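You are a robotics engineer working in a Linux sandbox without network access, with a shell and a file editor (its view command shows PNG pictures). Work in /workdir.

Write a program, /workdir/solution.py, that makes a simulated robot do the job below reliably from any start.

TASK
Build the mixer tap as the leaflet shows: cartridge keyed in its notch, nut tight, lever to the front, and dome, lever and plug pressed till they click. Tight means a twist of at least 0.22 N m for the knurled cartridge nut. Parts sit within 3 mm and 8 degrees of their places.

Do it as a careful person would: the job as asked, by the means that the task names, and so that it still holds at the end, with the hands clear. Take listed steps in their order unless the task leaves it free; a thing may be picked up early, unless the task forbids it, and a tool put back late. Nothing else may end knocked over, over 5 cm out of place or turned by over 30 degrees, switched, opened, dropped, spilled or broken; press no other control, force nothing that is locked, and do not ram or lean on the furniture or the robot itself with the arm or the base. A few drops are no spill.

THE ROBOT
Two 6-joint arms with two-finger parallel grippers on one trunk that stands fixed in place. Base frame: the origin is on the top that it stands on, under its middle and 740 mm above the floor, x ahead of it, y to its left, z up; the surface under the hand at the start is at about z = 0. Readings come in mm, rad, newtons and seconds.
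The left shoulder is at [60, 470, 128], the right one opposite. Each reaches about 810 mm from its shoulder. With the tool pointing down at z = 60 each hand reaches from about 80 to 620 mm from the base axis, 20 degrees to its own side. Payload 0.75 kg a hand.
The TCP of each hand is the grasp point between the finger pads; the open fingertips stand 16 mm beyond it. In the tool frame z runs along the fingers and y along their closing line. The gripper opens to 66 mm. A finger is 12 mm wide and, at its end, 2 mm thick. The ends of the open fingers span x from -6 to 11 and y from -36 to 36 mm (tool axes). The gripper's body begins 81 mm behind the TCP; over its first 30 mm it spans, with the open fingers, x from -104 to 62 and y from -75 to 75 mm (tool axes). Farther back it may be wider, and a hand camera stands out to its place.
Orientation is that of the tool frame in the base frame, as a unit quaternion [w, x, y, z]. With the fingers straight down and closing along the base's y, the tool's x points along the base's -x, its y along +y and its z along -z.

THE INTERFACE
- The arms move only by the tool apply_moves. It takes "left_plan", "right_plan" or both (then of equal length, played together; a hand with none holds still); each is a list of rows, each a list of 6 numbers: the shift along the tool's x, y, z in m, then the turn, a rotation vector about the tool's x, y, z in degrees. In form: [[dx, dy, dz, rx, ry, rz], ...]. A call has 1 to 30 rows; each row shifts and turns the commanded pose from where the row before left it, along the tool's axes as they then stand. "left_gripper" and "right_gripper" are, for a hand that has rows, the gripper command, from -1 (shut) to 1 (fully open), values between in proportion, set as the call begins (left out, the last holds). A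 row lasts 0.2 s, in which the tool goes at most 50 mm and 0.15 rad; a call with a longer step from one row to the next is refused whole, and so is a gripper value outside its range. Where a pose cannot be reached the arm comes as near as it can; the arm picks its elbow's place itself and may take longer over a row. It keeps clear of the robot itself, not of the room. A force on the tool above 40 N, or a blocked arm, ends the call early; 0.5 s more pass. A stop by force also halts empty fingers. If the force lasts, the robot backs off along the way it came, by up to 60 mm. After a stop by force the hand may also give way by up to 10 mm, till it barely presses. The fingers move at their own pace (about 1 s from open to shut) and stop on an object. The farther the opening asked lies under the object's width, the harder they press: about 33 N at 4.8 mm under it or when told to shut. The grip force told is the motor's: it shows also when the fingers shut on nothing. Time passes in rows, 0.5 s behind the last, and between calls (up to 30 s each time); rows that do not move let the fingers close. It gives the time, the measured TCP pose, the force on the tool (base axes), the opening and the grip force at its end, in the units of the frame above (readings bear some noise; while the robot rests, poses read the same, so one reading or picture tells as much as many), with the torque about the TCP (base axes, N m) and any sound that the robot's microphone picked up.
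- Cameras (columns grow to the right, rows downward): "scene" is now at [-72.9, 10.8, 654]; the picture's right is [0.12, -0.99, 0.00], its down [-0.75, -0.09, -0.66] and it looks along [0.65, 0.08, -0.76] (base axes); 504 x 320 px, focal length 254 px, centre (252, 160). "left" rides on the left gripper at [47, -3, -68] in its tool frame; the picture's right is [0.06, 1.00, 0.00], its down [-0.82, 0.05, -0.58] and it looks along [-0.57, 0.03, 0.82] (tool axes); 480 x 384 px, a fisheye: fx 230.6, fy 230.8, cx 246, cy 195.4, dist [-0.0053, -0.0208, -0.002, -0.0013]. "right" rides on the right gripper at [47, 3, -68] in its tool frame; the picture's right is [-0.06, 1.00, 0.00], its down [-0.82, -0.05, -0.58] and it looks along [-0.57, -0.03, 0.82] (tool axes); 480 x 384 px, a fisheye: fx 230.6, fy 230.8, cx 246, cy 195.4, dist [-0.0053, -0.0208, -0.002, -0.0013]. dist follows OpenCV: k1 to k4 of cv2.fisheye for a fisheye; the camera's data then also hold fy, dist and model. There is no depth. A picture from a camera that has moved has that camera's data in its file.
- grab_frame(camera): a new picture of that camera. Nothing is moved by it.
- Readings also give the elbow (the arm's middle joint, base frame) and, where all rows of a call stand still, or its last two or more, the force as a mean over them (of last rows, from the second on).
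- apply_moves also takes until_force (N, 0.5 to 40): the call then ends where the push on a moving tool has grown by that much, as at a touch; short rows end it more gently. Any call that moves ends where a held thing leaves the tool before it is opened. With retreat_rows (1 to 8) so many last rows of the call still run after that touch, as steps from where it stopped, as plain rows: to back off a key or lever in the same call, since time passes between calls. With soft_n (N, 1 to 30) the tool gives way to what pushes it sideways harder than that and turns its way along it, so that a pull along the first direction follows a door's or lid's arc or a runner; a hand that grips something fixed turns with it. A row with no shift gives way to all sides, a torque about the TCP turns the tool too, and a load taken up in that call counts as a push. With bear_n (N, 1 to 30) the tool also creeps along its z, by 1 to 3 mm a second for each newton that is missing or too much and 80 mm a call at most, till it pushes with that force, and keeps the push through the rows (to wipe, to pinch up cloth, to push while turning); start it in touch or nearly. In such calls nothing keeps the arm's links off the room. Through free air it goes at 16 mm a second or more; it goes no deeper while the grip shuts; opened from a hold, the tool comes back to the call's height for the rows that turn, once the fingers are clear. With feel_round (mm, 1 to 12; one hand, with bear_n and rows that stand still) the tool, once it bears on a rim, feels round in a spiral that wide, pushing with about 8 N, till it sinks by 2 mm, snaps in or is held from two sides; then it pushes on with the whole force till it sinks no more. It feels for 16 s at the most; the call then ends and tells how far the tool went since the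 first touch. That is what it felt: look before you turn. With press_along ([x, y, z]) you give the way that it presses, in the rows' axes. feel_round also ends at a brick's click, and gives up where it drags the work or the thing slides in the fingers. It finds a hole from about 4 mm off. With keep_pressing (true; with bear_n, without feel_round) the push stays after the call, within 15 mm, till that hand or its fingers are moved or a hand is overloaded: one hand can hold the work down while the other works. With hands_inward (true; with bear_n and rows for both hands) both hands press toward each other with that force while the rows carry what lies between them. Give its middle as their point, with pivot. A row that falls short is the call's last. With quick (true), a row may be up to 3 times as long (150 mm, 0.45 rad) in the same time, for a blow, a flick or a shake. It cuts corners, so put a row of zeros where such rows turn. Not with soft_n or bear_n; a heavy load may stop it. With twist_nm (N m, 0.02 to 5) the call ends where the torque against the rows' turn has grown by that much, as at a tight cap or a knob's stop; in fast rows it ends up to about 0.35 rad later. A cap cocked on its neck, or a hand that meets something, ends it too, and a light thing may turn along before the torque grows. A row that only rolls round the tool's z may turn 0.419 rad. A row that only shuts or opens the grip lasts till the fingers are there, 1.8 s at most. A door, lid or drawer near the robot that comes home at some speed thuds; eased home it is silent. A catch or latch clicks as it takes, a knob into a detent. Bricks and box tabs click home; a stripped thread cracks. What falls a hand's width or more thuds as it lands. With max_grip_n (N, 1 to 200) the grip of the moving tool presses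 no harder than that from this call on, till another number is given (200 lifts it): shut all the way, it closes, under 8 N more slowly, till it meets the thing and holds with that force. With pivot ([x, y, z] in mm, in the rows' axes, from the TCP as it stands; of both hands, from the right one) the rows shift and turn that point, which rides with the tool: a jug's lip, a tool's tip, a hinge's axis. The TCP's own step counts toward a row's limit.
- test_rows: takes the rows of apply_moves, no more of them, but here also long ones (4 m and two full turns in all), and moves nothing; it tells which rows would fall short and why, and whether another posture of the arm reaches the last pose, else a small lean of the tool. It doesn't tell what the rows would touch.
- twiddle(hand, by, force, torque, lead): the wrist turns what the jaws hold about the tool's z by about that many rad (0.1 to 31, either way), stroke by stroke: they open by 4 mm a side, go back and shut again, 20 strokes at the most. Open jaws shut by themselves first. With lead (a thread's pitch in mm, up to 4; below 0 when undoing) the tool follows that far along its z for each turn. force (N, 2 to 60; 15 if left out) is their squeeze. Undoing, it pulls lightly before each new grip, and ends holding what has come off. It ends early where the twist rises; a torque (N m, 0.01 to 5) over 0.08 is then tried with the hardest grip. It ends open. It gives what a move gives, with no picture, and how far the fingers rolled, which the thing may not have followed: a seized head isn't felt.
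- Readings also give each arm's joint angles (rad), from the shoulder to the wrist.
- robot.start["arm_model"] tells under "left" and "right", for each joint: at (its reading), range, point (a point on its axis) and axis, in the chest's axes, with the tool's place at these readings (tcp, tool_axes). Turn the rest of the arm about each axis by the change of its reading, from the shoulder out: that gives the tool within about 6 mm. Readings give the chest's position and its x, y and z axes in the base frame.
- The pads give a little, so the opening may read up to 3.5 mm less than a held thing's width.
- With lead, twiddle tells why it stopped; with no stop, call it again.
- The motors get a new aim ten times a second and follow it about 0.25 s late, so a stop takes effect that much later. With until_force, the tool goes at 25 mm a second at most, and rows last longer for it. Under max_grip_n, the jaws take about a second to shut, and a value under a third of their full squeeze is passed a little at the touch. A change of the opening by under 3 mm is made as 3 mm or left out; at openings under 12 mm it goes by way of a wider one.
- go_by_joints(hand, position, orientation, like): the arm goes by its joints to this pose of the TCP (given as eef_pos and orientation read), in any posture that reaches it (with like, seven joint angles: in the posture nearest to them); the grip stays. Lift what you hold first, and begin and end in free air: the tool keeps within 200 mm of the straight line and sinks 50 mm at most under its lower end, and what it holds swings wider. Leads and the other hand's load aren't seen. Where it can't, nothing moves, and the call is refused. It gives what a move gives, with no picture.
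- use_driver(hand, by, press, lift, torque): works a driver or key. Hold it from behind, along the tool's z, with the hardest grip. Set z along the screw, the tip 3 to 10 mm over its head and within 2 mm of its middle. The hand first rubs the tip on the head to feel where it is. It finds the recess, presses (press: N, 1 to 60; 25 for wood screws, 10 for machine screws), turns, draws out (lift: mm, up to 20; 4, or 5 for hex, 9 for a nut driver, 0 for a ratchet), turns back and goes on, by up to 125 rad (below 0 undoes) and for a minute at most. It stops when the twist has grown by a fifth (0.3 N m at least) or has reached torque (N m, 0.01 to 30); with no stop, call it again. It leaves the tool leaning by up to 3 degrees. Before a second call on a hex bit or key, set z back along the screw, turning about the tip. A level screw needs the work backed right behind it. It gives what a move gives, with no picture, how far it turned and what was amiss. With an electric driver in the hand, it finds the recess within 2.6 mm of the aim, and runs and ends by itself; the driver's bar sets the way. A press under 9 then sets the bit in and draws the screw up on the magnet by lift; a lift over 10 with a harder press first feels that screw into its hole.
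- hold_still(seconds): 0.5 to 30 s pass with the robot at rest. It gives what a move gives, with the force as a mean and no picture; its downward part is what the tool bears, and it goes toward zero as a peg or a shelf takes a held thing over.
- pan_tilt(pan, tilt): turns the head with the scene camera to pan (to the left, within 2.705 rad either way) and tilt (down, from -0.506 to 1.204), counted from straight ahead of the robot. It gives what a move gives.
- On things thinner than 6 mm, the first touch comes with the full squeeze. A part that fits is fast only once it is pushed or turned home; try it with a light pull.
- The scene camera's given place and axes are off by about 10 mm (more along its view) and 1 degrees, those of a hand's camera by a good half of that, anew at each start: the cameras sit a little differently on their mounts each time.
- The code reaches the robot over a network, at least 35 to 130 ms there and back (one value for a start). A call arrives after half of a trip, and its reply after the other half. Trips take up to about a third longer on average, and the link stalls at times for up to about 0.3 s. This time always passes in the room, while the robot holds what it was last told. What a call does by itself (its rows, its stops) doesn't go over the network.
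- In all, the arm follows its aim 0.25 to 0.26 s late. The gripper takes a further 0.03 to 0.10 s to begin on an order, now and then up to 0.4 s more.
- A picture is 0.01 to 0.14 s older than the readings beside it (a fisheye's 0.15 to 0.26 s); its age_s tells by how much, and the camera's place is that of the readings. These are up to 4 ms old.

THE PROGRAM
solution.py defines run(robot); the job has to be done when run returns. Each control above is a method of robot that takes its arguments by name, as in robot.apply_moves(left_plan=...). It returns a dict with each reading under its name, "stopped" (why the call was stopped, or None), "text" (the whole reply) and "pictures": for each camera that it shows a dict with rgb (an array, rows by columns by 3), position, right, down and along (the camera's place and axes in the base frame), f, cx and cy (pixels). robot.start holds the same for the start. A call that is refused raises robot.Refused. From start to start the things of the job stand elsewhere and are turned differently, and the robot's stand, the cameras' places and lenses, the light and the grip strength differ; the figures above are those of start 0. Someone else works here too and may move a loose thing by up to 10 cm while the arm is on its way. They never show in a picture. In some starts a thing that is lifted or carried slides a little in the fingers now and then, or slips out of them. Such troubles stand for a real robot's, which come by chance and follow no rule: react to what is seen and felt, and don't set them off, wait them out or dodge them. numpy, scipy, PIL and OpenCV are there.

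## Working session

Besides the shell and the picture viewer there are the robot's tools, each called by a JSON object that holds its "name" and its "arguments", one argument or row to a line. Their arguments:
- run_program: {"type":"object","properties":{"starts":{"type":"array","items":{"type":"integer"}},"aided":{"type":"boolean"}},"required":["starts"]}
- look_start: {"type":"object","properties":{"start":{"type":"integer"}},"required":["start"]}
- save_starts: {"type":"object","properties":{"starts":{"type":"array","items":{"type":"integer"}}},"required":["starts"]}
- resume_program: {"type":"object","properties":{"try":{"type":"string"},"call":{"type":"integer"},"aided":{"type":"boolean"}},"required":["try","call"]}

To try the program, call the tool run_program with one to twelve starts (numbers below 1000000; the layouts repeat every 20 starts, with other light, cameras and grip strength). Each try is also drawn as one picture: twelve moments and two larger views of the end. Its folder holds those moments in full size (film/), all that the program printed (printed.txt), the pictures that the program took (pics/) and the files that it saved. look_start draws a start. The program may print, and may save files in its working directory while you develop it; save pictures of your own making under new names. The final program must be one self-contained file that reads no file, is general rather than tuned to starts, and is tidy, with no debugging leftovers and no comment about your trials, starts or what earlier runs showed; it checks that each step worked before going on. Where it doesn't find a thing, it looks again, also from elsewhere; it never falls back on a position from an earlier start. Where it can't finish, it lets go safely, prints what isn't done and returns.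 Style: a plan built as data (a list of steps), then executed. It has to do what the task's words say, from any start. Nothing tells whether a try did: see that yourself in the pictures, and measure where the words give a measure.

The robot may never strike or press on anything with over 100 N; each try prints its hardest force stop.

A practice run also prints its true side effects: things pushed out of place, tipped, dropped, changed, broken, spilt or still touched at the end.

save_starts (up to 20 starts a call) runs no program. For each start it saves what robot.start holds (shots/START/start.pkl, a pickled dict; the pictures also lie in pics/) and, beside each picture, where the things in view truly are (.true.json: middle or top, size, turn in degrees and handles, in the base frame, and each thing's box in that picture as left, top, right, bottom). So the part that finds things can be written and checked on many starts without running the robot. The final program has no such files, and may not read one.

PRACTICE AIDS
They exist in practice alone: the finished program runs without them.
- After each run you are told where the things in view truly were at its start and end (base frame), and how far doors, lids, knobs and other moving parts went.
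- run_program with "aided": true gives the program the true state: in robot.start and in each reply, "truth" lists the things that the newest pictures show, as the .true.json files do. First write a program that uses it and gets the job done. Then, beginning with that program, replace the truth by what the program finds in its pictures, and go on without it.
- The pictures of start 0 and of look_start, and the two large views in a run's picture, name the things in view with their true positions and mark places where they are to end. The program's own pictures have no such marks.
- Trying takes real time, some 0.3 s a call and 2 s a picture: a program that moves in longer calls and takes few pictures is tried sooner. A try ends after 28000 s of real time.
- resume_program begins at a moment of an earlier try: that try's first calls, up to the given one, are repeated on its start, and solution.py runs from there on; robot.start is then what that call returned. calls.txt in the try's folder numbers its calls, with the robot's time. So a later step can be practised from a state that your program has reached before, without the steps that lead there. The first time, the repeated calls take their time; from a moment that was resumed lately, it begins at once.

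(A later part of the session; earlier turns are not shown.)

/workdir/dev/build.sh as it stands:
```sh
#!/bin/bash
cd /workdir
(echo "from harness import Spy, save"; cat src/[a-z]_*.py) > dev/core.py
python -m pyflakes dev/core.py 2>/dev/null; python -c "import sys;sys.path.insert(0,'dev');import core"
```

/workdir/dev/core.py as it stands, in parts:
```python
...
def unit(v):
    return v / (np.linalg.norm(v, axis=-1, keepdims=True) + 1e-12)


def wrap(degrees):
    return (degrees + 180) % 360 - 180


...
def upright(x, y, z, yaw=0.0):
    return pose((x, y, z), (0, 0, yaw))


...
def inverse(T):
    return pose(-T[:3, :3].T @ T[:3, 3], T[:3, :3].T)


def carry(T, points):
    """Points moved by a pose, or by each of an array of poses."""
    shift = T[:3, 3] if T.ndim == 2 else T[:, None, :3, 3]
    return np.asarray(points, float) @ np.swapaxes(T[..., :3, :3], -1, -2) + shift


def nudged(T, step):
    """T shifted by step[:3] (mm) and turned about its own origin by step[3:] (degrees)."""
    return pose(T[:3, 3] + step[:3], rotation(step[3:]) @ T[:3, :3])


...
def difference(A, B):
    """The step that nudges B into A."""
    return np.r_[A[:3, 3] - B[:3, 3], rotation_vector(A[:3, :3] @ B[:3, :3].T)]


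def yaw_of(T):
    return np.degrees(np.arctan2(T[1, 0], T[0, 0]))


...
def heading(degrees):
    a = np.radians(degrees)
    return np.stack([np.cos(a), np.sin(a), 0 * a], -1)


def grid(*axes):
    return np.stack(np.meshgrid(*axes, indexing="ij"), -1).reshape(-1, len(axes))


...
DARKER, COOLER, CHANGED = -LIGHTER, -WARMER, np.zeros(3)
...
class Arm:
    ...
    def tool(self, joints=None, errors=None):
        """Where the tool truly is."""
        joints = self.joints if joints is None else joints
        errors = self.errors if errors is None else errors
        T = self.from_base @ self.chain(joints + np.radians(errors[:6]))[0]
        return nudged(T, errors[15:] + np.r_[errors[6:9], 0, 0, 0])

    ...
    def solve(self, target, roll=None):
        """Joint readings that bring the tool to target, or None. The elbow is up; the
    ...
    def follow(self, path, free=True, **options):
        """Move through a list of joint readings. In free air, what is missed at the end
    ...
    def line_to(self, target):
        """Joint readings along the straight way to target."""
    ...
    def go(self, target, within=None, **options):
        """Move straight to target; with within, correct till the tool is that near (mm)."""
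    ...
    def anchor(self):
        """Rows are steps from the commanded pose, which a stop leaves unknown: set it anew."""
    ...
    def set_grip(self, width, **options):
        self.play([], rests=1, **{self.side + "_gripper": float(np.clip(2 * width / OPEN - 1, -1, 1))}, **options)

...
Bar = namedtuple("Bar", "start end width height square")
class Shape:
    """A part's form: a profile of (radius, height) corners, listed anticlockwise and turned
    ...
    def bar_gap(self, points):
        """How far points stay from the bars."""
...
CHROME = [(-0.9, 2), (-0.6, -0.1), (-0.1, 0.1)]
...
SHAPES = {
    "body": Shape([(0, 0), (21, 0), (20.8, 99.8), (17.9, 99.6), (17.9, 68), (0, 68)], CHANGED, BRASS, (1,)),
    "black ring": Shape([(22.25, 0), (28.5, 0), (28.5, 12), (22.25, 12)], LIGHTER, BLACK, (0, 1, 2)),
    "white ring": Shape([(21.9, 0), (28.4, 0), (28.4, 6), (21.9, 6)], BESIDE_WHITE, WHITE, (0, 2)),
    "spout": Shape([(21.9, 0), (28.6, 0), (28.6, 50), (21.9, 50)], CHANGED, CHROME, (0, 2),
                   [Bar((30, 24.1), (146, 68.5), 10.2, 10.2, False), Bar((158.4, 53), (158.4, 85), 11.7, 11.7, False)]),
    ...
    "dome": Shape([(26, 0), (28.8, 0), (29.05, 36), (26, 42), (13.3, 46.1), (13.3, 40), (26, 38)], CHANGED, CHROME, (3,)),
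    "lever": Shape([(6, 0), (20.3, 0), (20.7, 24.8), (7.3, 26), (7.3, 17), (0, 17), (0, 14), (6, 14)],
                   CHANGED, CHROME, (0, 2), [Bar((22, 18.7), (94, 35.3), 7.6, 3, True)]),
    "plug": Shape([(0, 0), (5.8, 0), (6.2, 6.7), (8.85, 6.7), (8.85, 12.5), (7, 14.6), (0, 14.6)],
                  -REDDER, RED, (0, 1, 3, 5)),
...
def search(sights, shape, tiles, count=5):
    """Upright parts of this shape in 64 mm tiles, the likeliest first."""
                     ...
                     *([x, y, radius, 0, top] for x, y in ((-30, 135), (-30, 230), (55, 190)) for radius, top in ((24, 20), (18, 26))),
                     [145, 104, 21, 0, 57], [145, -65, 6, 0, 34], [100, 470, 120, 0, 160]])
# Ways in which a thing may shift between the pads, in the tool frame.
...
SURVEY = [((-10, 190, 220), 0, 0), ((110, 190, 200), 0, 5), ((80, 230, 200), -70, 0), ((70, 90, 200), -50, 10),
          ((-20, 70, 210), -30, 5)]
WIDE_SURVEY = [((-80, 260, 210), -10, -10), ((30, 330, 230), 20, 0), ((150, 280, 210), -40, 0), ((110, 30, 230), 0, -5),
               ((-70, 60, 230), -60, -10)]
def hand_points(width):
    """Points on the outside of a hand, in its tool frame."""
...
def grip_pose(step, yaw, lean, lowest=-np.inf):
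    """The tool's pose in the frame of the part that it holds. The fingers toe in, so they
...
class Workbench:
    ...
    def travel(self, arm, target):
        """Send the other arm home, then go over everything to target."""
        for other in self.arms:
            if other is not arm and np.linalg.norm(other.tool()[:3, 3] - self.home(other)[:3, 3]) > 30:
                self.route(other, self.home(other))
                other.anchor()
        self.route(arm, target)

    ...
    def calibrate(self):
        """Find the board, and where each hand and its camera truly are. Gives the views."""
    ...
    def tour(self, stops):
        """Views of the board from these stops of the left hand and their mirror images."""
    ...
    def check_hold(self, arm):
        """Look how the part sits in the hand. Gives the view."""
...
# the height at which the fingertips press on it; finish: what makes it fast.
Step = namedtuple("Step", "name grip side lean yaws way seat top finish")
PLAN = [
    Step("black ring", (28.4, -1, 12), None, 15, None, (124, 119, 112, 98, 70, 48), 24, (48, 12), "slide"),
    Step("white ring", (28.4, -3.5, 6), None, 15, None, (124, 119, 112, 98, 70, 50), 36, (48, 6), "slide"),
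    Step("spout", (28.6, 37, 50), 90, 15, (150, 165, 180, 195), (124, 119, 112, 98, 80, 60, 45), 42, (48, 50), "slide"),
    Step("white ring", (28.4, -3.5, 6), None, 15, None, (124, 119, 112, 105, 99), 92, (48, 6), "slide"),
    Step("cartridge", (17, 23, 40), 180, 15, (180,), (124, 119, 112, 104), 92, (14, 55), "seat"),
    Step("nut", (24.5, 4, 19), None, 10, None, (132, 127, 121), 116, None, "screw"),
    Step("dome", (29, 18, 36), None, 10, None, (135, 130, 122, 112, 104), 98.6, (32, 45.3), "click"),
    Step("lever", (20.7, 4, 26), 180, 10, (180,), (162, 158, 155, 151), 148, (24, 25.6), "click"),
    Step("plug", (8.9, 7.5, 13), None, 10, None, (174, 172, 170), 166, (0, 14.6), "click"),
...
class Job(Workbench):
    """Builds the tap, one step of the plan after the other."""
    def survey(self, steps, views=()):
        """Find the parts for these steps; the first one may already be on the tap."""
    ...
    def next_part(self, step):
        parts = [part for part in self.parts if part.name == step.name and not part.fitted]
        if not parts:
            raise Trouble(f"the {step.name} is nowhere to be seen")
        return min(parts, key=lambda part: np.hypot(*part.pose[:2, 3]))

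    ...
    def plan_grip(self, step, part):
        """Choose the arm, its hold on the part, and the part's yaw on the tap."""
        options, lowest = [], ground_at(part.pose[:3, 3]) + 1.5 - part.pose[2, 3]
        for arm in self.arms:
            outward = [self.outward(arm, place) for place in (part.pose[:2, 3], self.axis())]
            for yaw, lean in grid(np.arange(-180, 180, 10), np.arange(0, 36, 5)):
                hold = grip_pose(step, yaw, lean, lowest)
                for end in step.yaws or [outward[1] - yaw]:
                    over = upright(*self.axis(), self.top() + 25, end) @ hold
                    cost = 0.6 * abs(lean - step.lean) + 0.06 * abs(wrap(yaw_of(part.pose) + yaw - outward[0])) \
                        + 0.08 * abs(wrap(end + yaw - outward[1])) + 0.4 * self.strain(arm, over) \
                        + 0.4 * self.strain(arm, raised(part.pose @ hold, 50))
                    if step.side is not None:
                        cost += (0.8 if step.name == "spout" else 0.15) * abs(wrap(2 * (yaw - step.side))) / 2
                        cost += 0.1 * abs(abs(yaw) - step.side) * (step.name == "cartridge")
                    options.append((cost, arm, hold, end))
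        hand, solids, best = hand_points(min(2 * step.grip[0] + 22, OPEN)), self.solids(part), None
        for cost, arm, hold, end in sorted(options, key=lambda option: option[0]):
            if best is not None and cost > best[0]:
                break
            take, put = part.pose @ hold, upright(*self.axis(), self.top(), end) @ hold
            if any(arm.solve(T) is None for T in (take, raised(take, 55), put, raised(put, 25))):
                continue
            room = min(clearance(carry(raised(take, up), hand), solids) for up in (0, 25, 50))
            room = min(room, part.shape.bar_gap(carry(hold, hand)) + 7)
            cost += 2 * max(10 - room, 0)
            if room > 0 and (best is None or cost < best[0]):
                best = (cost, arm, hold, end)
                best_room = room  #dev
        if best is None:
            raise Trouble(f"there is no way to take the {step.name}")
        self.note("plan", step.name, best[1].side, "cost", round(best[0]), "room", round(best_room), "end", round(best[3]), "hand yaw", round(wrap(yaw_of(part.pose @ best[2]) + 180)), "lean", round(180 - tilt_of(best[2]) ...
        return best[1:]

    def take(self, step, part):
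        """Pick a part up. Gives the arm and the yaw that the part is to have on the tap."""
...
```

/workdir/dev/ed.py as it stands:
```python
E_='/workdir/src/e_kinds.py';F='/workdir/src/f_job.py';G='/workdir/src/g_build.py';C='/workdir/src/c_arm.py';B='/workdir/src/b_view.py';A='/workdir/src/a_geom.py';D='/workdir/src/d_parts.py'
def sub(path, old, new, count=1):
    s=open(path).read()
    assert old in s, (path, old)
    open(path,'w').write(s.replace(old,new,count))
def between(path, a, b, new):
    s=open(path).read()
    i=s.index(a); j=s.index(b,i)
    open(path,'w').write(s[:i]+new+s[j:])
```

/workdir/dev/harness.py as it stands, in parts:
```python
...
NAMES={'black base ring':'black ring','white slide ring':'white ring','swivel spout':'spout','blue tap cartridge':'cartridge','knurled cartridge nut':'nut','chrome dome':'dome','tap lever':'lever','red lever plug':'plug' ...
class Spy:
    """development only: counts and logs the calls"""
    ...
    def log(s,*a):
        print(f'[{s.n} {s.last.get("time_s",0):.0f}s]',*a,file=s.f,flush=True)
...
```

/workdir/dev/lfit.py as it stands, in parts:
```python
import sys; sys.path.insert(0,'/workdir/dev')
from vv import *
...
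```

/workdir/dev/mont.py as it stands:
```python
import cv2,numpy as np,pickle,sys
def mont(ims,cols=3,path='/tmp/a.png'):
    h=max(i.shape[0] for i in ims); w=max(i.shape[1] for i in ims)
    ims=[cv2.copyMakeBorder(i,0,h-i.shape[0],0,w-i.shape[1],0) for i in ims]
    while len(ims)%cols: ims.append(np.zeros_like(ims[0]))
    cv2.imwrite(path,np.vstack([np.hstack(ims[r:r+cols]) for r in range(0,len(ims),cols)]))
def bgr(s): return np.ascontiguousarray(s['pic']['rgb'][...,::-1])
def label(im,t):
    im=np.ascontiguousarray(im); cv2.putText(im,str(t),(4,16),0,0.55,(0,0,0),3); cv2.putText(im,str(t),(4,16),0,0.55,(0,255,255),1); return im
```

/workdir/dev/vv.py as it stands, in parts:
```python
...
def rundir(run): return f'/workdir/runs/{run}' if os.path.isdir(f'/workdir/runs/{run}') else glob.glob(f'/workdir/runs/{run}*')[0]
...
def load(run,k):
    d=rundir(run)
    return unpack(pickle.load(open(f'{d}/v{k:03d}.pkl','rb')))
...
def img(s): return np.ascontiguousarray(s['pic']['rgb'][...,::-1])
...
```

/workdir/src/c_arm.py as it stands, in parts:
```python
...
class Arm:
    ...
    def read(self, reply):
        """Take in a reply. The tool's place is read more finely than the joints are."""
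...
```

View /tmp/a.png

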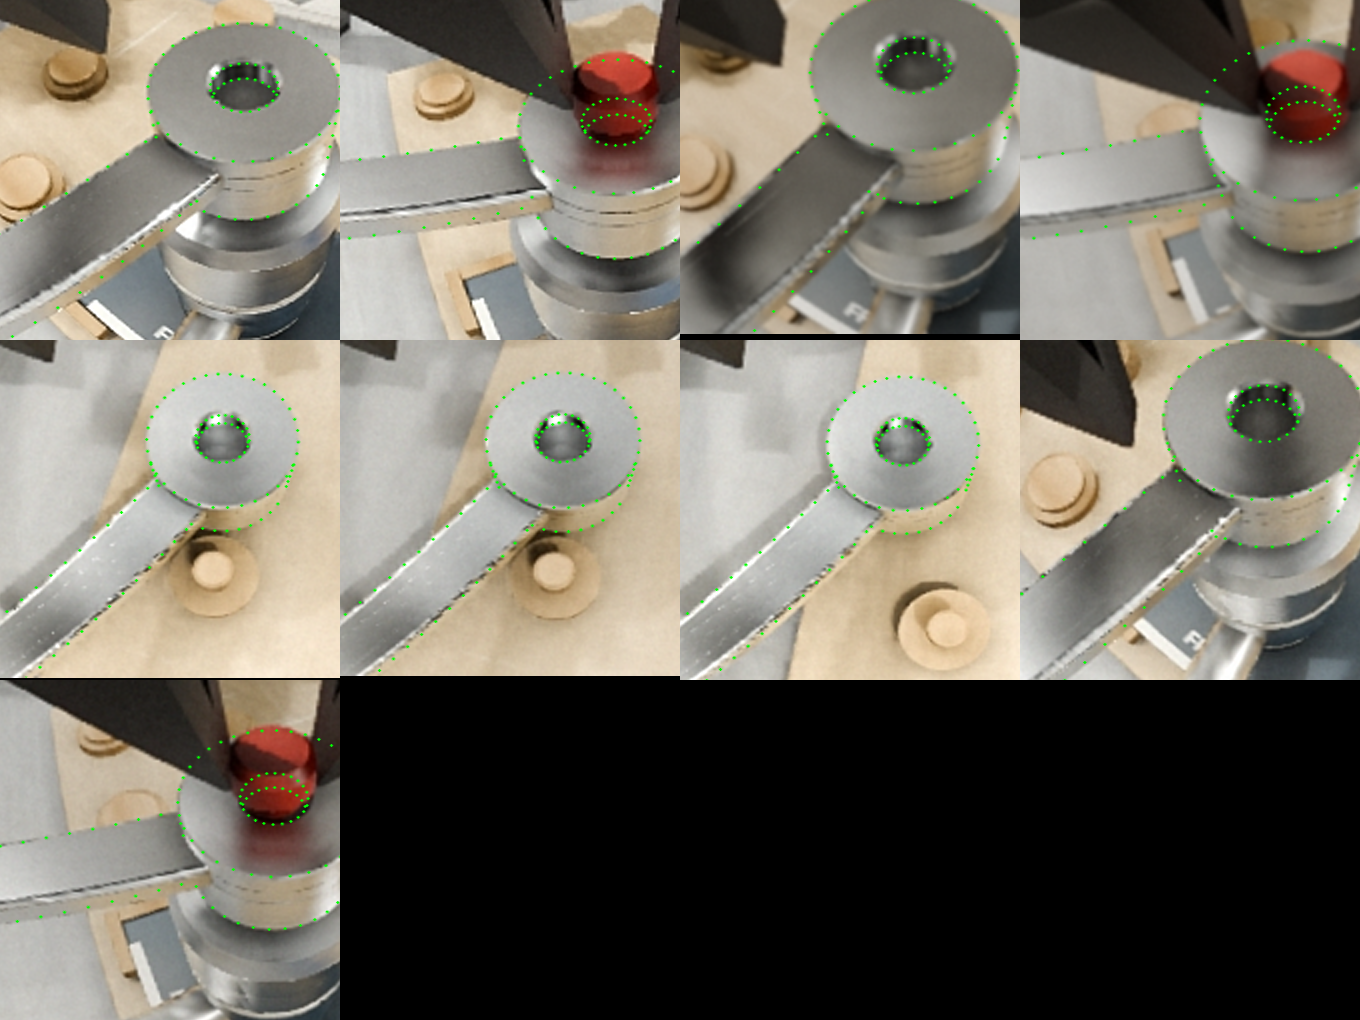

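```bash
cd /workdir; cp -r src old/src4; cd dev; cat > /tmp/e1.py <<'EOF'
import sys; sys.path.insert(0,'/workdir/dev')
from ed import *
between(E_,'    "lever": Shape(','    "plug": Shape(','''    "lever": Shape([(6, 0), (20.8, 0), (20.7, 23.9), (7.4, 23.2), (7.4, 17.7), (0, 17.7), (0, 14), (6, 14)],
                   CHANGED, CHROME, (0, 2), [Bar((22, 18.1), (95, 32.7), 6.8, 3.7, True)]),
''')
sub(G,'Step("lever", (20.7, 4, 26), 180, 10, (180,), (162, 158, 155, 151), 148, (24, 25.6), "click")','Step("lever", (20.7, 3, 24), (0, 180), 10, (180,), (162, 158, 155, 151), 148, (24, 24), "click")')
sub(G,'Step("spout", (28.6, 37, 50), 90, 15,','Step("spout", (28.6, 30, 50), (-125, -55, 55, 125), 15,')
sub(G,'Step("cartridge", (17, 23, 40), 180, 15,','Step("cartridge", (17, 23, 40), (180,), 15,')
sub(G,'"name grip side lean yaws way seat top finish"','"name grip sides lean yaws way seat top finish"')
sub(G,'''                    if step.side is not None:
                        cost += (0.8 if step.name == "spout" else 0.15) * abs(wrap(2 * (yaw - step.side))) / 2
                        cost += 0.1 * abs(abs(yaw) - step.side) * (step.name == "cartridge")
''','''                    if step.sides:
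                        cost += (2 if step.name == "spout" else 0.15) * np.abs(wrap(yaw - np.array(step.sides))).min()
''')
sub(G,'grid(np.arange(-180, 180, 10), np.arange(0, 36, 5))','grid(np.arange(-175, 180, 10), np.arange(0, 36, 5))')
sub(G,'''            room = min(room, part.shape.bar_gap(carry(hold, hand)) + 7)
            cost += 2 * max(10 - room, 0)
            if room > 0 and''','''            gap = part.shape.bar_gap(carry(hold, hand))
            cost += 2 * max(10 - room, 0) + 3 * max(3 - gap, 0)
            if min(room, gap) > 0 and''')
sub(G,'best_room = room  #dev','best_room = room, gap  #dev')
sub(G,'"room", round(best_room)','"room", np.array(best_room), "side", round(wrap(yaw_of(best[2]) + 180))')
sub(F,'[145, -65, 6, 0, 34],','[145, -65, 6, 0, 34], [145, -65, 15, 0, 18],')
EOF
python /tmp/e1.py; bash build.sh; cat > /tmp/t.py <<'EOF'
import sys; sys.path.insert(0,'/workdir/dev')
from core import *
sh=SHAPES['spout'];st=PLAN[2]
for low in (33,30,26,20):
  s=st._replace(grip=(28.6,low,50))
  for lean in (0,15,25):
    print(low,lean,[(yaw,round(sh.bar_gap(carry(grip_pose(s,yaw,lean),hand_points(66))),1)) for yaw in (45,50,55,60,65,115,120,125,130,135)])
EOF
python /tmp/t.py | sed 's/np.float64//g'
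```

```text
33 0 [(45, (9.2)), (50, (6.6)), (55, (4.1)), (60, (1.6)), (65, (-0.7)), (115, (0.6)), (120, (3.0)), (125, (5.5)), (130, (8.0)), (135, (10.5))]
33 15 [(45, (10.0)), (50, (7.5)), (55, (5.2)), (60, (3.1)), (65, (1.2)), (115, (2.4)), (120, (4.8)), (125, (7.3)), (130, (9.7)), (135, (12.1))]
33 25 [(45, (10.8)), (50, (8.5)), (55, (6.4)), (60, (4.6)), (65, (2.8)), (115, (3.8)), (120, (6.3)), (125, (8.2)), (130, (10.2)), (135, (12.3))]
30 0 [(45, (8.1)), (50, (5.5)), (55, (2.8)), (60, (0.1)), (65, (-2.6)), (115, (-1.0)), (120, (1.6)), (125, (4.3)), (130, (6.9)), (135, (9.5))]
30 15 [(45, (8.4)), (50, (5.9)), (55, (3.3)), (60, (1.0)), (65, (-1.0)), (115, (0.8)), (120, (3.5)), (125, (6.1)), (130, (8.6)), (135, (11.1))]
30 25 [(45, (9.1)), (50, (6.6)), (55, (4.3)), (60, (2.2)), (65, (0.3)), (115, (2.0)), (120, (4.1)), (125, (5.9)), (130, (8.0)), (135, (10.3))]
26 0 [(45, (7.3)), (50, (4.7)), (55, (1.9)), (60, (-0.9)), (65, (-3.8)), (115, (-2.2)), (120, (0.6)), (125, (3.4)), (130, (6.1)), (135, (8.7))]
26 15 [(45, (6.9)), (50, (4.2)), (55, (1.5)), (60, (-1.3)), (65, (-3.9)), (115, (-0.3)), (120, (1.9)), (125, (3.9)), (130, (6.3)), (135, (8.7))]
26 25 [(45, (7.1)), (50, (4.5)), (55, (1.8)), (60, (-0.6)), (65, (-2.7)), (115, (-0.7)), (120, (1.0)), (125, (3.1)), (130, (5.5)), (135, (8.1))]
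20 0 [(45, (4.3)), (50, (1.5)), (55, (-1.2)), (60, (-3.5)), (65, (-4.9)), (115, (-2.9)), (120, (-0.7)), (125, (1.8)), (130, (4.5)), (135, (7.2))]
20 15 [(45, (6.1)), (50, (3.4)), (55, (0.6)), (60, (-2.2)), (65, (-5.1)), (115, (-4.5)), (120, (-2.2)), (125, (0.5)), (130, (3.3)), (135, (6.0))]
20 25 [(45, (5.6)), (50, (2.8)), (55, (-0.1)), (60, (-3.1)), (65, (-6.1)), (115, (-5.4)), (120, (-2.8)), (125, (0.0)), (130, (2.7)), (135, (4.8))]
```

```bash
cd /workdir; cat > dev/exp_drop.py <<'EOF'
from core import *
from harness import *
def run(robot):
    robot=Spy(robot);job=Job(robot);steps=list(PLAN)
    rng=np.random.default_rng(int(abs(robot.start['left_eef_pos'][0])*100))
    job.survey(steps,job.calibrate())
    for k in (8,7,6,5,4,2,0,1):
        step=PLAN[k]
        try:
            part=job.next_part(step)
            arm,end=job.take(step,part)
            a=arm.tool()@part.in_hand; b=upright(0,0,max(step.way[0]+22,146),end)
            f=rng.uniform(0.25,1.0)
            d=difference(b,a)
            mid=nudged(a,d*f);mid[2,3]=b[2,3]
            job.travel(arm,mid@inverse(part.in_hand))
            job.check_hold(arm)
            tilt=rng.choice([0,0,25,40]);az=rng.uniform(0,360)
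            T=nudged(mid,np.r_[0,0,0,heading(az)*tilt])@inverse(part.in_hand)
            if arm.solve(T) is not None: arm.go(T)
            else: tilt=0
            robot.log('DROP',step.name,mid[:3,3],'tilt',tilt)
            arm.load=None;job.parts.remove(part)
            T=nudged(arm.tool(),np.r_[unit(d[:3]*[1,1,0])*25,0,0,0,0][:6]+[0,0,10,0,0,0])
            arm.follow(arm.line_to(T),**{arm.side+'_gripper':1.0})
        except (Trouble,robot.Refused) as t:
            robot.log('TROUBLE',step.name,t)
            for arm in job.arms:
                if arm.load is not None:
                    job.parts.remove(arm.load);arm.load=None;arm.set_grip(66)
                arm.anchor()
    robot.log('FINAL SURVEY',robot.k+1)
    job.tour(SURVEY+WIDE_SURVEY)
EOF
printf "import sys; sys.path.insert(0,'/workdir/dev')\nfrom exp_drop import run\n" > solution.py
```

```text
(no output)
```

{"name": "run_program", "arguments": {
  "starts": [0,1,2,3],
  "aided": true
}}

```text
start 0: the program ran to its end; ended at 261 s after 214 calls; force stops 0; side effects: none; picture: runs/033_start0/film.png
truly, at the start (base frame, mm): black base ring middle [245.0, 145.0, 26.0], turned -90.0 degrees; white slide ring middle [245.0, 240.0, 23.0], turned -90.0 degrees; white slide ring middle [330.0, 200.0, 23.0], turned -90.0 degrees; swivel spout middle [420.0, 187.0, 60.0], turned 90.0 degrees; blue tap cartridge middle [244.0, -116.0, 47.0], turned -55.0 degrees; knurled cartridge nut middle [245.0, -210.0, 22.0], turned -90.0 degrees; chrome dome middle [330.0, -125.0, 35.0], turned -90.0 degrees; tap lever middle [420.0, -93.0, 37.0], turned 0.0 degrees; red lever plug middle [341.0, -234.0, 19.0], turned -95.0 degrees; tap body middle [275.0, 10.0, 68.0],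 turned -90.0 degrees; tap parts board middle [330.0, 10.0, 28.0], turned -90.0 degrees; mixer tap leaflet middle [619.0, -17.0, 133.0], turned -78.0 degrees; folded blue t-shirt middle [391.0, -447.0, 29.0], turned -89.0 degrees; blue work t-shirt middle [378.0, 479.0, 54.0], its own corners (two of the hem, then the upper outer ends) [[467.0, 449.0, 2.0], [418.0, 468.0, 1.0], [481.0, 540.0, 16.0], [451.0, 522.0, 5.0]], the middle of its top edge [349.0, 484.0, 98.0], 10% lying open; folded blue t-shirt middle [397.0, -443.0, 9.0], turned -91.0 degrees
truly, at the end (base frame, mm): black base ring middle [245.0, 145.0, 26.0], turned -90.0 degrees; white slide ring middle [245.0, 240.0, 23.0], turned -90.0 degrees; white slide ring middle [305.0, 114.0, 15.0], turned -111.0 degrees; swivel spout middle [248.0, 85.0, 40.0], turned 152.0 degrees; blue tap cartridge middle [244.0, -115.0, 47.0], turned -55.0 degrees; knurled cartridge nut middle [252.0, -121.0, 64.0], turned -102.0 degrees; chrome dome middle [377.0, -211.0, 41.0], turned -139.0 degrees; tap lever middle [207.0, 73.0, 23.0], turned 76.0 degrees; red lever plug middle [180.0, -148.0, 7.0], turned -121.0 degrees; tap body middle [275.0, 10.0, 68.0], turned -90.0 degrees; tap parts board middle [330.0, 10.0, 28.0], turned -90.0 degrees; blue work t-shirt middle [378.0, 479.0, 54.0], its own corners (two of the hem, then the upper outer ends) [[467.0, 449.0, 2.0], [418.0, 468.0, 1.0], [481.0, 540.0, 16.0], [451.0, 522.0, 5.0]], the middle of its top edge [349.0, 484.0, 98.0], 10% lying open; mixer tap leaflet middle [619.0, -17.0, 133.0], turned -78.0 degrees

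start 1: the program ran to its end; ended at 296 s after 242 calls; force stops 0; side effects: none; picture: runs/033_start1/film.png
truly, at the start (base frame, mm): black base ring middle [245.0, 145.0, 26.0], turned -90.0 degrees; white slide ring middle [245.0, 240.0, 23.0], turned -90.0 degrees; white slide ring middle [330.0, 200.0, 23.0], turned -90.0 degrees; swivel spout middle [420.0, 187.0, 60.0], turned 90.0 degrees; blue tap cartridge middle [244.0, -116.0, 47.0], turned -55.0 degrees; knurled cartridge nut middle [227.0, -204.0, 22.0], turned 39.0 degrees; chrome dome middle [330.0, -125.0, 35.0], turned -90.0 degrees; tap lever middle [420.0, -93.0, 37.0], turned 0.0 degrees; red lever plug middle [330.0, -215.0, 19.0], turned -90.0 degrees; tap body middle [275.0, 10.0, 68.0], turned -90.0 degrees; tap parts board middle [330.0, 10.0, 28.0], turned -90.0 degrees; mixer tap leaflet middle [602.0, 69.0, 133.0], turned -94.0 degrees; folded blue t-shirt middle [391.0, -447.0, 29.0], turned -89.0 degrees; folded blue t-shirt middle [397.0, -443.0, 9.0], turned -91.0 degrees; blue work t-shirt middle [378.0, 479.0, 54.0], its own corners (two of the hem, then the upper outer ends) [[467.0, 449.0, 2.0], [418.0, 468.0, 1.0], [481.0, 540.0, 16.0], [451.0, 522.0, 5.0]], the middle of its top edge [349.0, 484.0, 98.0], 10% lying open
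truly, at the end (base frame, mm): black base ring middle [253.0, 150.0, 26.0], turned 126.0 degrees; white slide ring middle [245.0, 240.0, 23.0], turned -90.0 degrees; white slide ring middle [277.0, 123.0, 28.0], turned -32.0 degrees; swivel spout middle [355.0, 155.0, 37.0], turned 68.0 degrees; blue tap cartridge middle [427.0, -161.0, 29.0], turned -22.0 degrees; knurled cartridge nut middle [255.0, -72.0, 29.0], turned 41.0 degrees; chrome dome middle [278.0, 13.0, 108.0], turned -88.0 degrees; tap lever middle [197.0, 16.0, 26.0], turned -76.0 degrees; red lever plug middle [206.0, -77.0, 21.0], turned -3.0 degrees; tap body middle [275.0, 10.0, 68.0], turned -90.0 degrees; tap parts board middle [330.0, 10.0, 28.0], turned -90.0 degrees; blue work t-shirt middle [378.0, 479.0, 54.0], its own corners (two of the hem, then the upper outer ends) [[467.0, 449.0, 2.0], [418.0, 468.0, 1.0], [481.0, 540.0, 16.0], [451.0, 522.0, 5.0]], the middle of its top edge [349.0, 484.0, 98.0], 10% lying open; mixer tap leaflet middle [602.0, 69.0, 133.0], turned -94.0 degrees

start 2: the program ran to its end; ended at 243 s after 199 calls; force stops 0; side effects: mx spout was dropped, not set down; mx lever was dropped, not set down; mx nut was dropped, not set down; picture: runs/033_start2/film.png
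truly, at the start (base frame, mm): black base ring middle [245.0, 145.0, 26.0], turned -90.0 degrees; white slide ring middle [245.0, 240.0, 23.0], turned -90.0 degrees; white slide ring middle [330.0, 200.0, 23.0], turned -90.0 degrees; swivel spout middle [420.0, 187.0, 60.0], turned 90.0 degrees; blue tap cartridge middle [244.0, -116.0, 47.0], turned -55.0 degrees; knurled cartridge nut middle [266.0, -216.0, 22.0], turned 103.0 degrees; chrome dome middle [330.0, -125.0, 35.0], turned -90.0 degrees; tap lever middle [420.0, -93.0, 37.0], turned 0.0 degrees; red lever plug middle [330.0, -215.0, 19.0], turned -90.0 degrees; tap body middle [275.0, 10.0, 68.0], turned -90.0 degrees; tap parts board middle [330.0, 10.0, 28.0], turned -90.0 degrees; folded blue t-shirt middle [391.0, -447.0, 29.0], turned -89.0 degrees; folded blue t-shirt middle [397.0, -443.0, 9.0], turned -91.0 degrees; mixer tap leaflet middle [638.0, 112.0, 133.0], turned -89.0 degrees
truly, at the end (base frame, mm): black base ring middle [261.0, 192.0, 36.0], turned 9.0 degrees; white slide ring middle [245.0, 243.0, 23.0], turned -107.0 degrees; white slide ring middle [303.0, 117.0, 15.0], turned -141.0 degrees; swivel spout middle [292.0, 161.0, 33.0], turned 175.0 degrees; blue tap cartridge middle [88.0, -119.0, 16.0], turned -174.0 degrees; knurled cartridge nut middle [301.0, -157.0, 22.0], turned 86.0 degrees; chrome dome middle [354.0, -142.0, 35.0], turned -99.0 degrees; tap lever middle [259.0, -72.0, 30.0], turned 57.0 degrees; red lever plug middle [29.0, -323.0, 7.0], turned -40.0 degrees; tap body middle [275.0, 10.0, 68.0], turned -90.0 degrees; tap parts board middle [330.0, 10.0, 28.0], turned -90.0 degrees; blue work t-shirt middle [378.0, 479.0, 54.0], its own corners (two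 of the hem, then the upper outer ends) [[467.0, 449.0, 2.0], [418.0, 468.0, 1.0], [481.0, 540.0, 16.0], [451.0, 522.0, 5.0]], the middle of its top edge [349.0, 484.0, 98.0], 10% lying open

start 3: the program ran to its end; ended at 272 s after 227 calls; force stops 0; side effects: mx nut was dropped, not set down; mx spout was dropped, not set down; mx lever was dropped, not set down; picture: runs/033_start3/film.png
truly, at the start (base frame, mm): black base ring middle [245.0, 145.0, 26.0], turned -90.0 degrees; white slide ring middle [245.0, 240.0, 23.0], turned -90.0 degrees; white slide ring middle [330.0, 200.0, 23.0], turned -90.0 degrees; swivel spout middle [420.0, 187.0, 60.0], turned 90.0 degrees; blue tap cartridge middle [244.0, -116.0, 47.0], turned -55.0 degrees; knurled cartridge nut middle [245.0, -210.0, 22.0], turned -90.0 degrees; chrome dome middle [318.0, -103.0, 35.0], turned -108.0 degrees; tap lever middle [420.0, -93.0, 37.0], turned 0.0 degrees; red lever plug middle [330.0, -215.0, 19.0], turned -90.0 degrees; tap body middle [275.0, 10.0, 68.0], turned -90.0 degrees; tap parts board middle [330.0, 10.0, 28.0], turned -90.0 degrees; mixer tap leaflet middle [642.0, 113.0, 133.0], turned -90.0 degrees; folded blue t-shirt middle [391.0, -447.0, 29.0], turned -89.0 degrees; folded blue t-shirt middle [397.0, -443.0, 9.0], turned -91.0 degrees; blue work t-shirt middle [378.0, 479.0, 54.0], its own corners (two of the hem, then the upper outer ends) [[467.0, 449.0, 2.0], [418.0, 468.0, 1.0], [481.0, 540.0, 16.0], [451.0, 522.0, 5.0]], the middle of its top edge [349.0, 484.0, 98.0], 10% lying open
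truly, at the end (base frame, mm):
```

```bash
cd /workdir; for s in 0 1 2 3; do echo == $s; grep -E "DROP|TROUBLE|FINAL|plan spout|left the tool" runs/033_start$s/log.txt | cut -c1-150; grep -A14 "plan spout" runs/033_start$s/log.txt | grep -v " look " > /dev/null; done; grep -A32 "plan spout" runs/033_start2/log.txt | grep -v " look " | cut -c1-170
```

```text
== 0
[50 70s] DROP plug [  36.84 -141.57  196.  ] tilt 0
[69 93s] DROP lever [ 10.08  -4.68 184.  ] tilt 0
[88 111s] DROP dome [ 32.97 -83.34 157.  ] tilt 0
[107 131s] DROP nut [ -18.05 -132.32  154.  ] tilt 25
[112 137s] TROUBLE cartridge the cartridge is no longer where it was
[114 139s] plan spout left cost 7 room [10.55  6.09] side 125 end 165 hand yaw -146 lean 15
[139 170s] DROP spout [ 42.46  31.15 146.  ] tilt 0
[149 180s] TROUBLE black ring the black ring is no longer where it was
[168 200s] DROP white ring [ 31.04 108.65 146.  ] tilt 40
[169 202s] FINAL SURVEY 61
== 1
[51 74s] DROP plug [  6.71 -28.88 196.  ] tilt 0
[72 99s] DROP lever [  0.77  -0.35 184.  ] tilt 0
[91 120s] DROP dome [  1.15  -2.95 157.  ] tilt 25
[112 142s] DROP nut [-14.52 -68.23 154.  ] tilt 0
[132 162s] DROP cartridge [ -6.52 -28.66 146.  ] tilt 0
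[133 164s] plan spout left cost 6 room [10.89  6.09] side 125 end 165 hand yaw -145 lean 15
[155 192s]    >> apply_moves {} stopped in row 10 (left hand): the held thing left the tool; the commanded pose is now the measured one | stopped in r
[155 192s] TROUBLE spout the left arm was stopped on its way
[177 215s] DROP black ring [-16.55  70.57 146.  ] tilt 0
[196 234s] DROP white ring [  8.6   29.38 146.  ] tilt 0
[197 236s] FINAL SURVEY 70
== 2
[50 69s] DROP plug [  35.04 -143.36  196.  ] tilt 0
[69 91s] DROP lever [ 16.13  -7.63 184.  ] tilt 0
[74 97s] TROUBLE dome the dome is no longer where it was
[96 118s] DROP nut [  -5.12 -159.54  154.  ] tilt 40
[101 125s] TROUBLE cartridge the cartridge is no longer where it was
[103 127s] plan spout left cost 6 room [10.41  6.09] side 125 end 165 hand yaw -146 lean 15
[128 156s] DROP spout [ 70.59  52.36 146.  ] tilt 0
[133 163s] TROUBLE black ring the black ring is no longer where it was
[154 184s] DROP white ring [ 28.07 105.91 146.  ] tilt 40
[155 185s] FINAL SURVEY 53
== 3
[52 73s] DROP plug [ 17.33 -75.91 196.  ] tilt 40
[70 95s] DROP lever [ 27.13 -12.53 184.  ] tilt 0
[88 112s] DROP dome [ 20.66 -53.98 157.  ] tilt 0
[108 132s] DROP nut [ -18.91 -131.93  154.  ] tilt 0
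[113 138s] TROUBLE cartridge the cartridge is no longer where it was
[115 140s] plan spout left cost 6 room [11.29  6.09] side 125 end 165 hand yaw -146 lean 15
[141 172s] DROP spout [ 47.14  34.3  146.  ] tilt 25
[160 192s] DROP black ring [-10.98  48.68 146.  ] tilt 25
[179 210s] DROP white ring [ 23.75  91.59 146.  ] tilt 0
[180 212s] FINAL SURVEY 65
[103 127s] plan spout left cost 6 room [10.41  6.09] side 125 end 165 hand yaw -146 lean 15
[104 128s] route right [ -40. -330.  260.] room 117 top 260
[106 132s] route left [143.75 105.57 129.16] room 83 top 220
[109 140s]    spot [144.8  104.15  19.65] [-0.19  0.12 -1.4  -0.4   0.65  1.14] 90 0.63 0.62 | ERR [-1.4  0.2 -1.5] tilt 3 dyaw 1
[111 141s]    spot [144.88 104.54  21.31] [ 0.08  0.39  1.66  0.07  0.17 -0.18] 83 0.62 0.6 | ERR [-0.9  0.6  0.2] tilt 3 dyaw 1
[115 145s]    spot [144.83 104.92  21.62] [-0.05  0.38  0.31  0.05  0.16  0.28] 82 0.74 0.72 | ERR [-1.2  0.9  0.6] tilt 3 dyaw 1
[115 145s]    at [ 0.41 -0.29  0.94 -0.24 -0.25  0.34]
[116 147s]    shut 56.9 32.5 [ 0.67  0.5   0.82 -0.21 -0.18  0.31]
[117 147s]    hold 56.9 [-0.23  0.11  0.15 -0.45  0.46 -0.41] 74 0.71 0.69 tilt 2.8 | ERR [-1.5  0.8 -0.6] tilt 2 dyaw 2
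[119 148s]    hold 56.0 [-1.54  0.11  0.85 -0.38 -3.8  -3.01] 70 0.63 0.61 tilt 3.6 | ERR [-0.1  1.3  0.9] tilt 4 dyaw 1
[121 149s]    hold 55.8 [-1.67  0.26  0.34 -1.55 -2.42 -0.43] 66 0.56 0.55 tilt 2.6 | ERR [-0.9  1.1  0.1] tilt 3 dyaw 1
[123 150s]    hold 55.8 [-0.31 -0.19  0.22  1.35 -0.43  0.25] 69 0.59 0.57 tilt 1.5 | ERR [0.4 0.6 1.4] tilt 1 dyaw 0
[125 152s]    hold 55.8 [-0.32 -0.05  0.19  0.07 -0.38  0.03] 69 0.59 0.58 tilt 0.7 | ERR [-0.1  0.3  1.1] tilt 1 dyaw 0
[125 152s] route left [ 69.82  49.67 193.92] room 38 top 194
[127 155s]    hold 55.8 [-0.29 -0.   -0.17 -0.   -0.33 -0.01] 73 0.63 0.61 tilt 0.8 | ERR [1.2 0.8 1.8] tilt 0 dyaw -0
[128 156s] DROP spout [ 70.59  52.36 146.  ] tilt 0
[129 158s]    >> apply_moves {'left_gripper': 1.0} None | heard: thud
[129 158s] plan black ring left cost 3 room [8.77  inf] side -65 end -2 hand yaw -67 lean 15
[130 158s] route left [-29.9  134.63  89.52] room 66 top 206
[133 163s]    spot [-36.94 139.48  17.97] [-7.01  4.06 -1.4   0.19  0.03 -0.24] 25 0.23 0.22 | ERR [-25.  -41.6 -12. ] tilt 136
[133 163s] TROUBLE black ring the black ring is no longer where it was
[135 164s] plan white ring left cost 2 room [8.95  inf] side -45 end -22 hand yaw -45 lean 15
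[136 165s] route left [ 55.26 189.78  84.27] room 38 top 89
```

View /workdir/runs/033_start1/film.png

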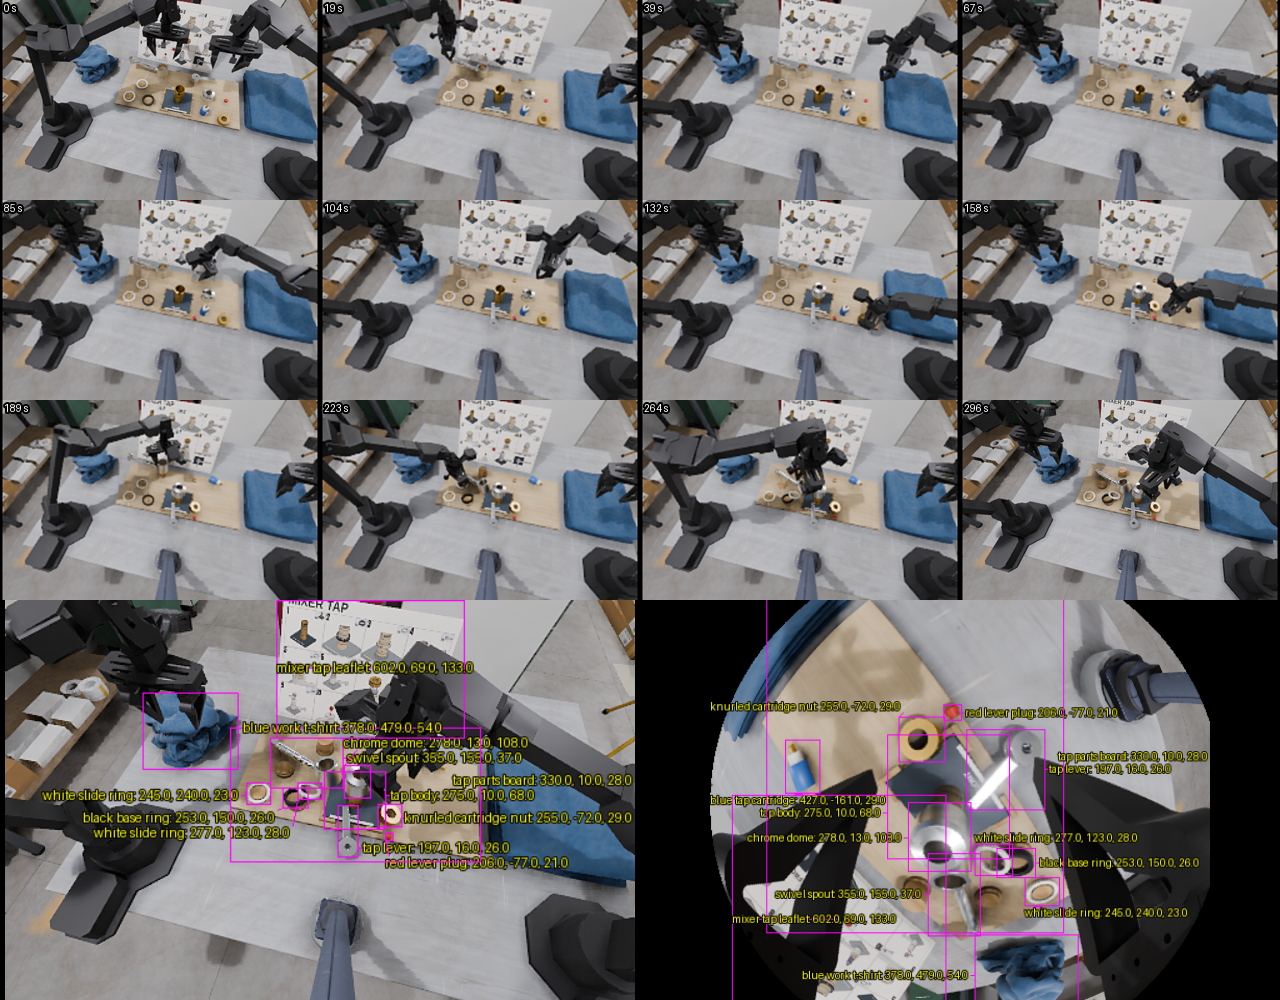

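```bash
cd /workdir/dev; cat > /tmp/d1.py <<'EOF'
import sys; sys.path.insert(0,'/workdir/dev')
from vv import *
from harness import NAMES
import re
ims=[]
for st in (0,1,2,3):
    run=f'033_start{st}';k0=int(re.search(r'FINAL SURVEY (\d+)',open(rundir(run)+'/log.txt').read())[1])
    T={}
    for f in sorted(glob.glob(rundir(run)+'/v*.pkl'))[k0-1:]:
        s=pickle.load(open(f,'rb'))
        for t in s['truth']:
            if t['name'] in NAMES: T[(t['name'],t['centre'][1]//40 if 'white' in t['name'] else 0)]=(np.array(t['centre'])-[275,10,0],t['yaw'],t['tilt'],t['foot_top_z'])
    print(run);[print('  ',k[0],*v) for k,v in sorted(T.items())]
    for k in (k0+4,k0+14):
        ims.append(img(load(run,k))[::-1,::-1])
mont(ims,3)
EOF
python /tmp/d1.py
```

```text
033_start0
   black base ring [-30. 135.  26.] -90.0 0 [20.0, 32.0]
   blue tap cartridge [ -31. -125.   47.] -55.0 0 [12.0, 81.0]
   chrome dome [ 102. -221.   41.] -139.0 90 [5.0, 77.0]
   knurled cartridge nut [ -23. -131.   64.] -102.0 50 [31.0, 96.0]
   red lever plug [ -95. -158.    7.] -121.0 0 [0.0, 14.0]
   swivel spout [-27.  75.  40.] 152.0 29 [-46.0, 127.0]
   tap lever [-68.  63.  23.] 76.0 6 [-1.0, 48.0]
   white slide ring [ 30. 104.  15.] -111.0 0 [12.0, 18.0]
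   white slide ring [-30. 230.  23.] -90.0 0 [20.0, 26.0]
033_start1
   black base ring [-22. 140.  26.] 126.0 163 [12.0, 40.0]
   blue tap cartridge [ 152. -171.   29.] -22.0 90 [5.0, 52.0]
   chrome dome [  3.   3. 108.] -88.0 0 [85.0, 131.0]
   knurled cartridge nut [-20. -82.  29.] 41.0 18 [9.0, 49.0]
   red lever plug [-69. -87.  21.] -3.0 90 [10.0, 32.0]
   swivel spout [ 80. 145.  37.] 68.0 20 [-37.0, 111.0]
   tap lever [-78.   6.  26.] -76.0 158 [-14.0, 65.0]
   white slide ring [  2. 113.  28.] -32.0 28 [10.0, 47.0]
   white slide ring [-30. 230.  23.] -90.0 0 [20.0, 26.0]
033_start2
   black base ring [-14. 182.  36.] 9.0 136 [5.0, 67.0]
   blue tap cartridge [-187. -129.   16.] -174.0 90 [-9.0, 41.0]
   chrome dome [  79. -152.   35.] -99.0 0 [12.0, 58.0]
   knurled cartridge nut [  26. -167.   22.] 86.0 0 [12.0, 31.0]
   red lever plug [-246. -333.    7.] -40.0 180 [0.0, 14.0]
   swivel spout [ 17. 151.  33.] 175.0 90 [-5.0, 71.0]
   tap lever [-16. -82.  30.] 57.0 167 [-2.0, 61.0]
   white slide ring [ 28. 107.  15.] -141.0 0 [12.0, 18.0]
   white slide ring [-30. 233.  23.] -107.0 0 [20.0, 26.0]
033_start3
   black base ring [-30. 135.  26.] -90.0 0 [20.0, 32.0]
   blue tap cartridge [ -41. -144.   47.] -79.0 0 [12.0, 81.0]
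   chrome dome [-211.  -86.   24.] -131.0 175 [-2.0, 51.0]
   knurled cartridge nut [ -30. -220.   22.] -90.0 0 [12.0, 31.0]
   red lever plug [-18. -79.  20.] 98.0 66 [8.0, 33.0]
   swivel spout [145. 177.  60.] 90.0 3 [14.0, 107.0]
   tap lever [ 26. -84.  30.] 130.0 174 [7.0, 53.0]
   white slide ring [ 55. 190.  23.] -90.0 0 [20.0, 26.0]
   white slide ring [-30. 230.  23.] -90.0 0 [20.0, 26.0]
```

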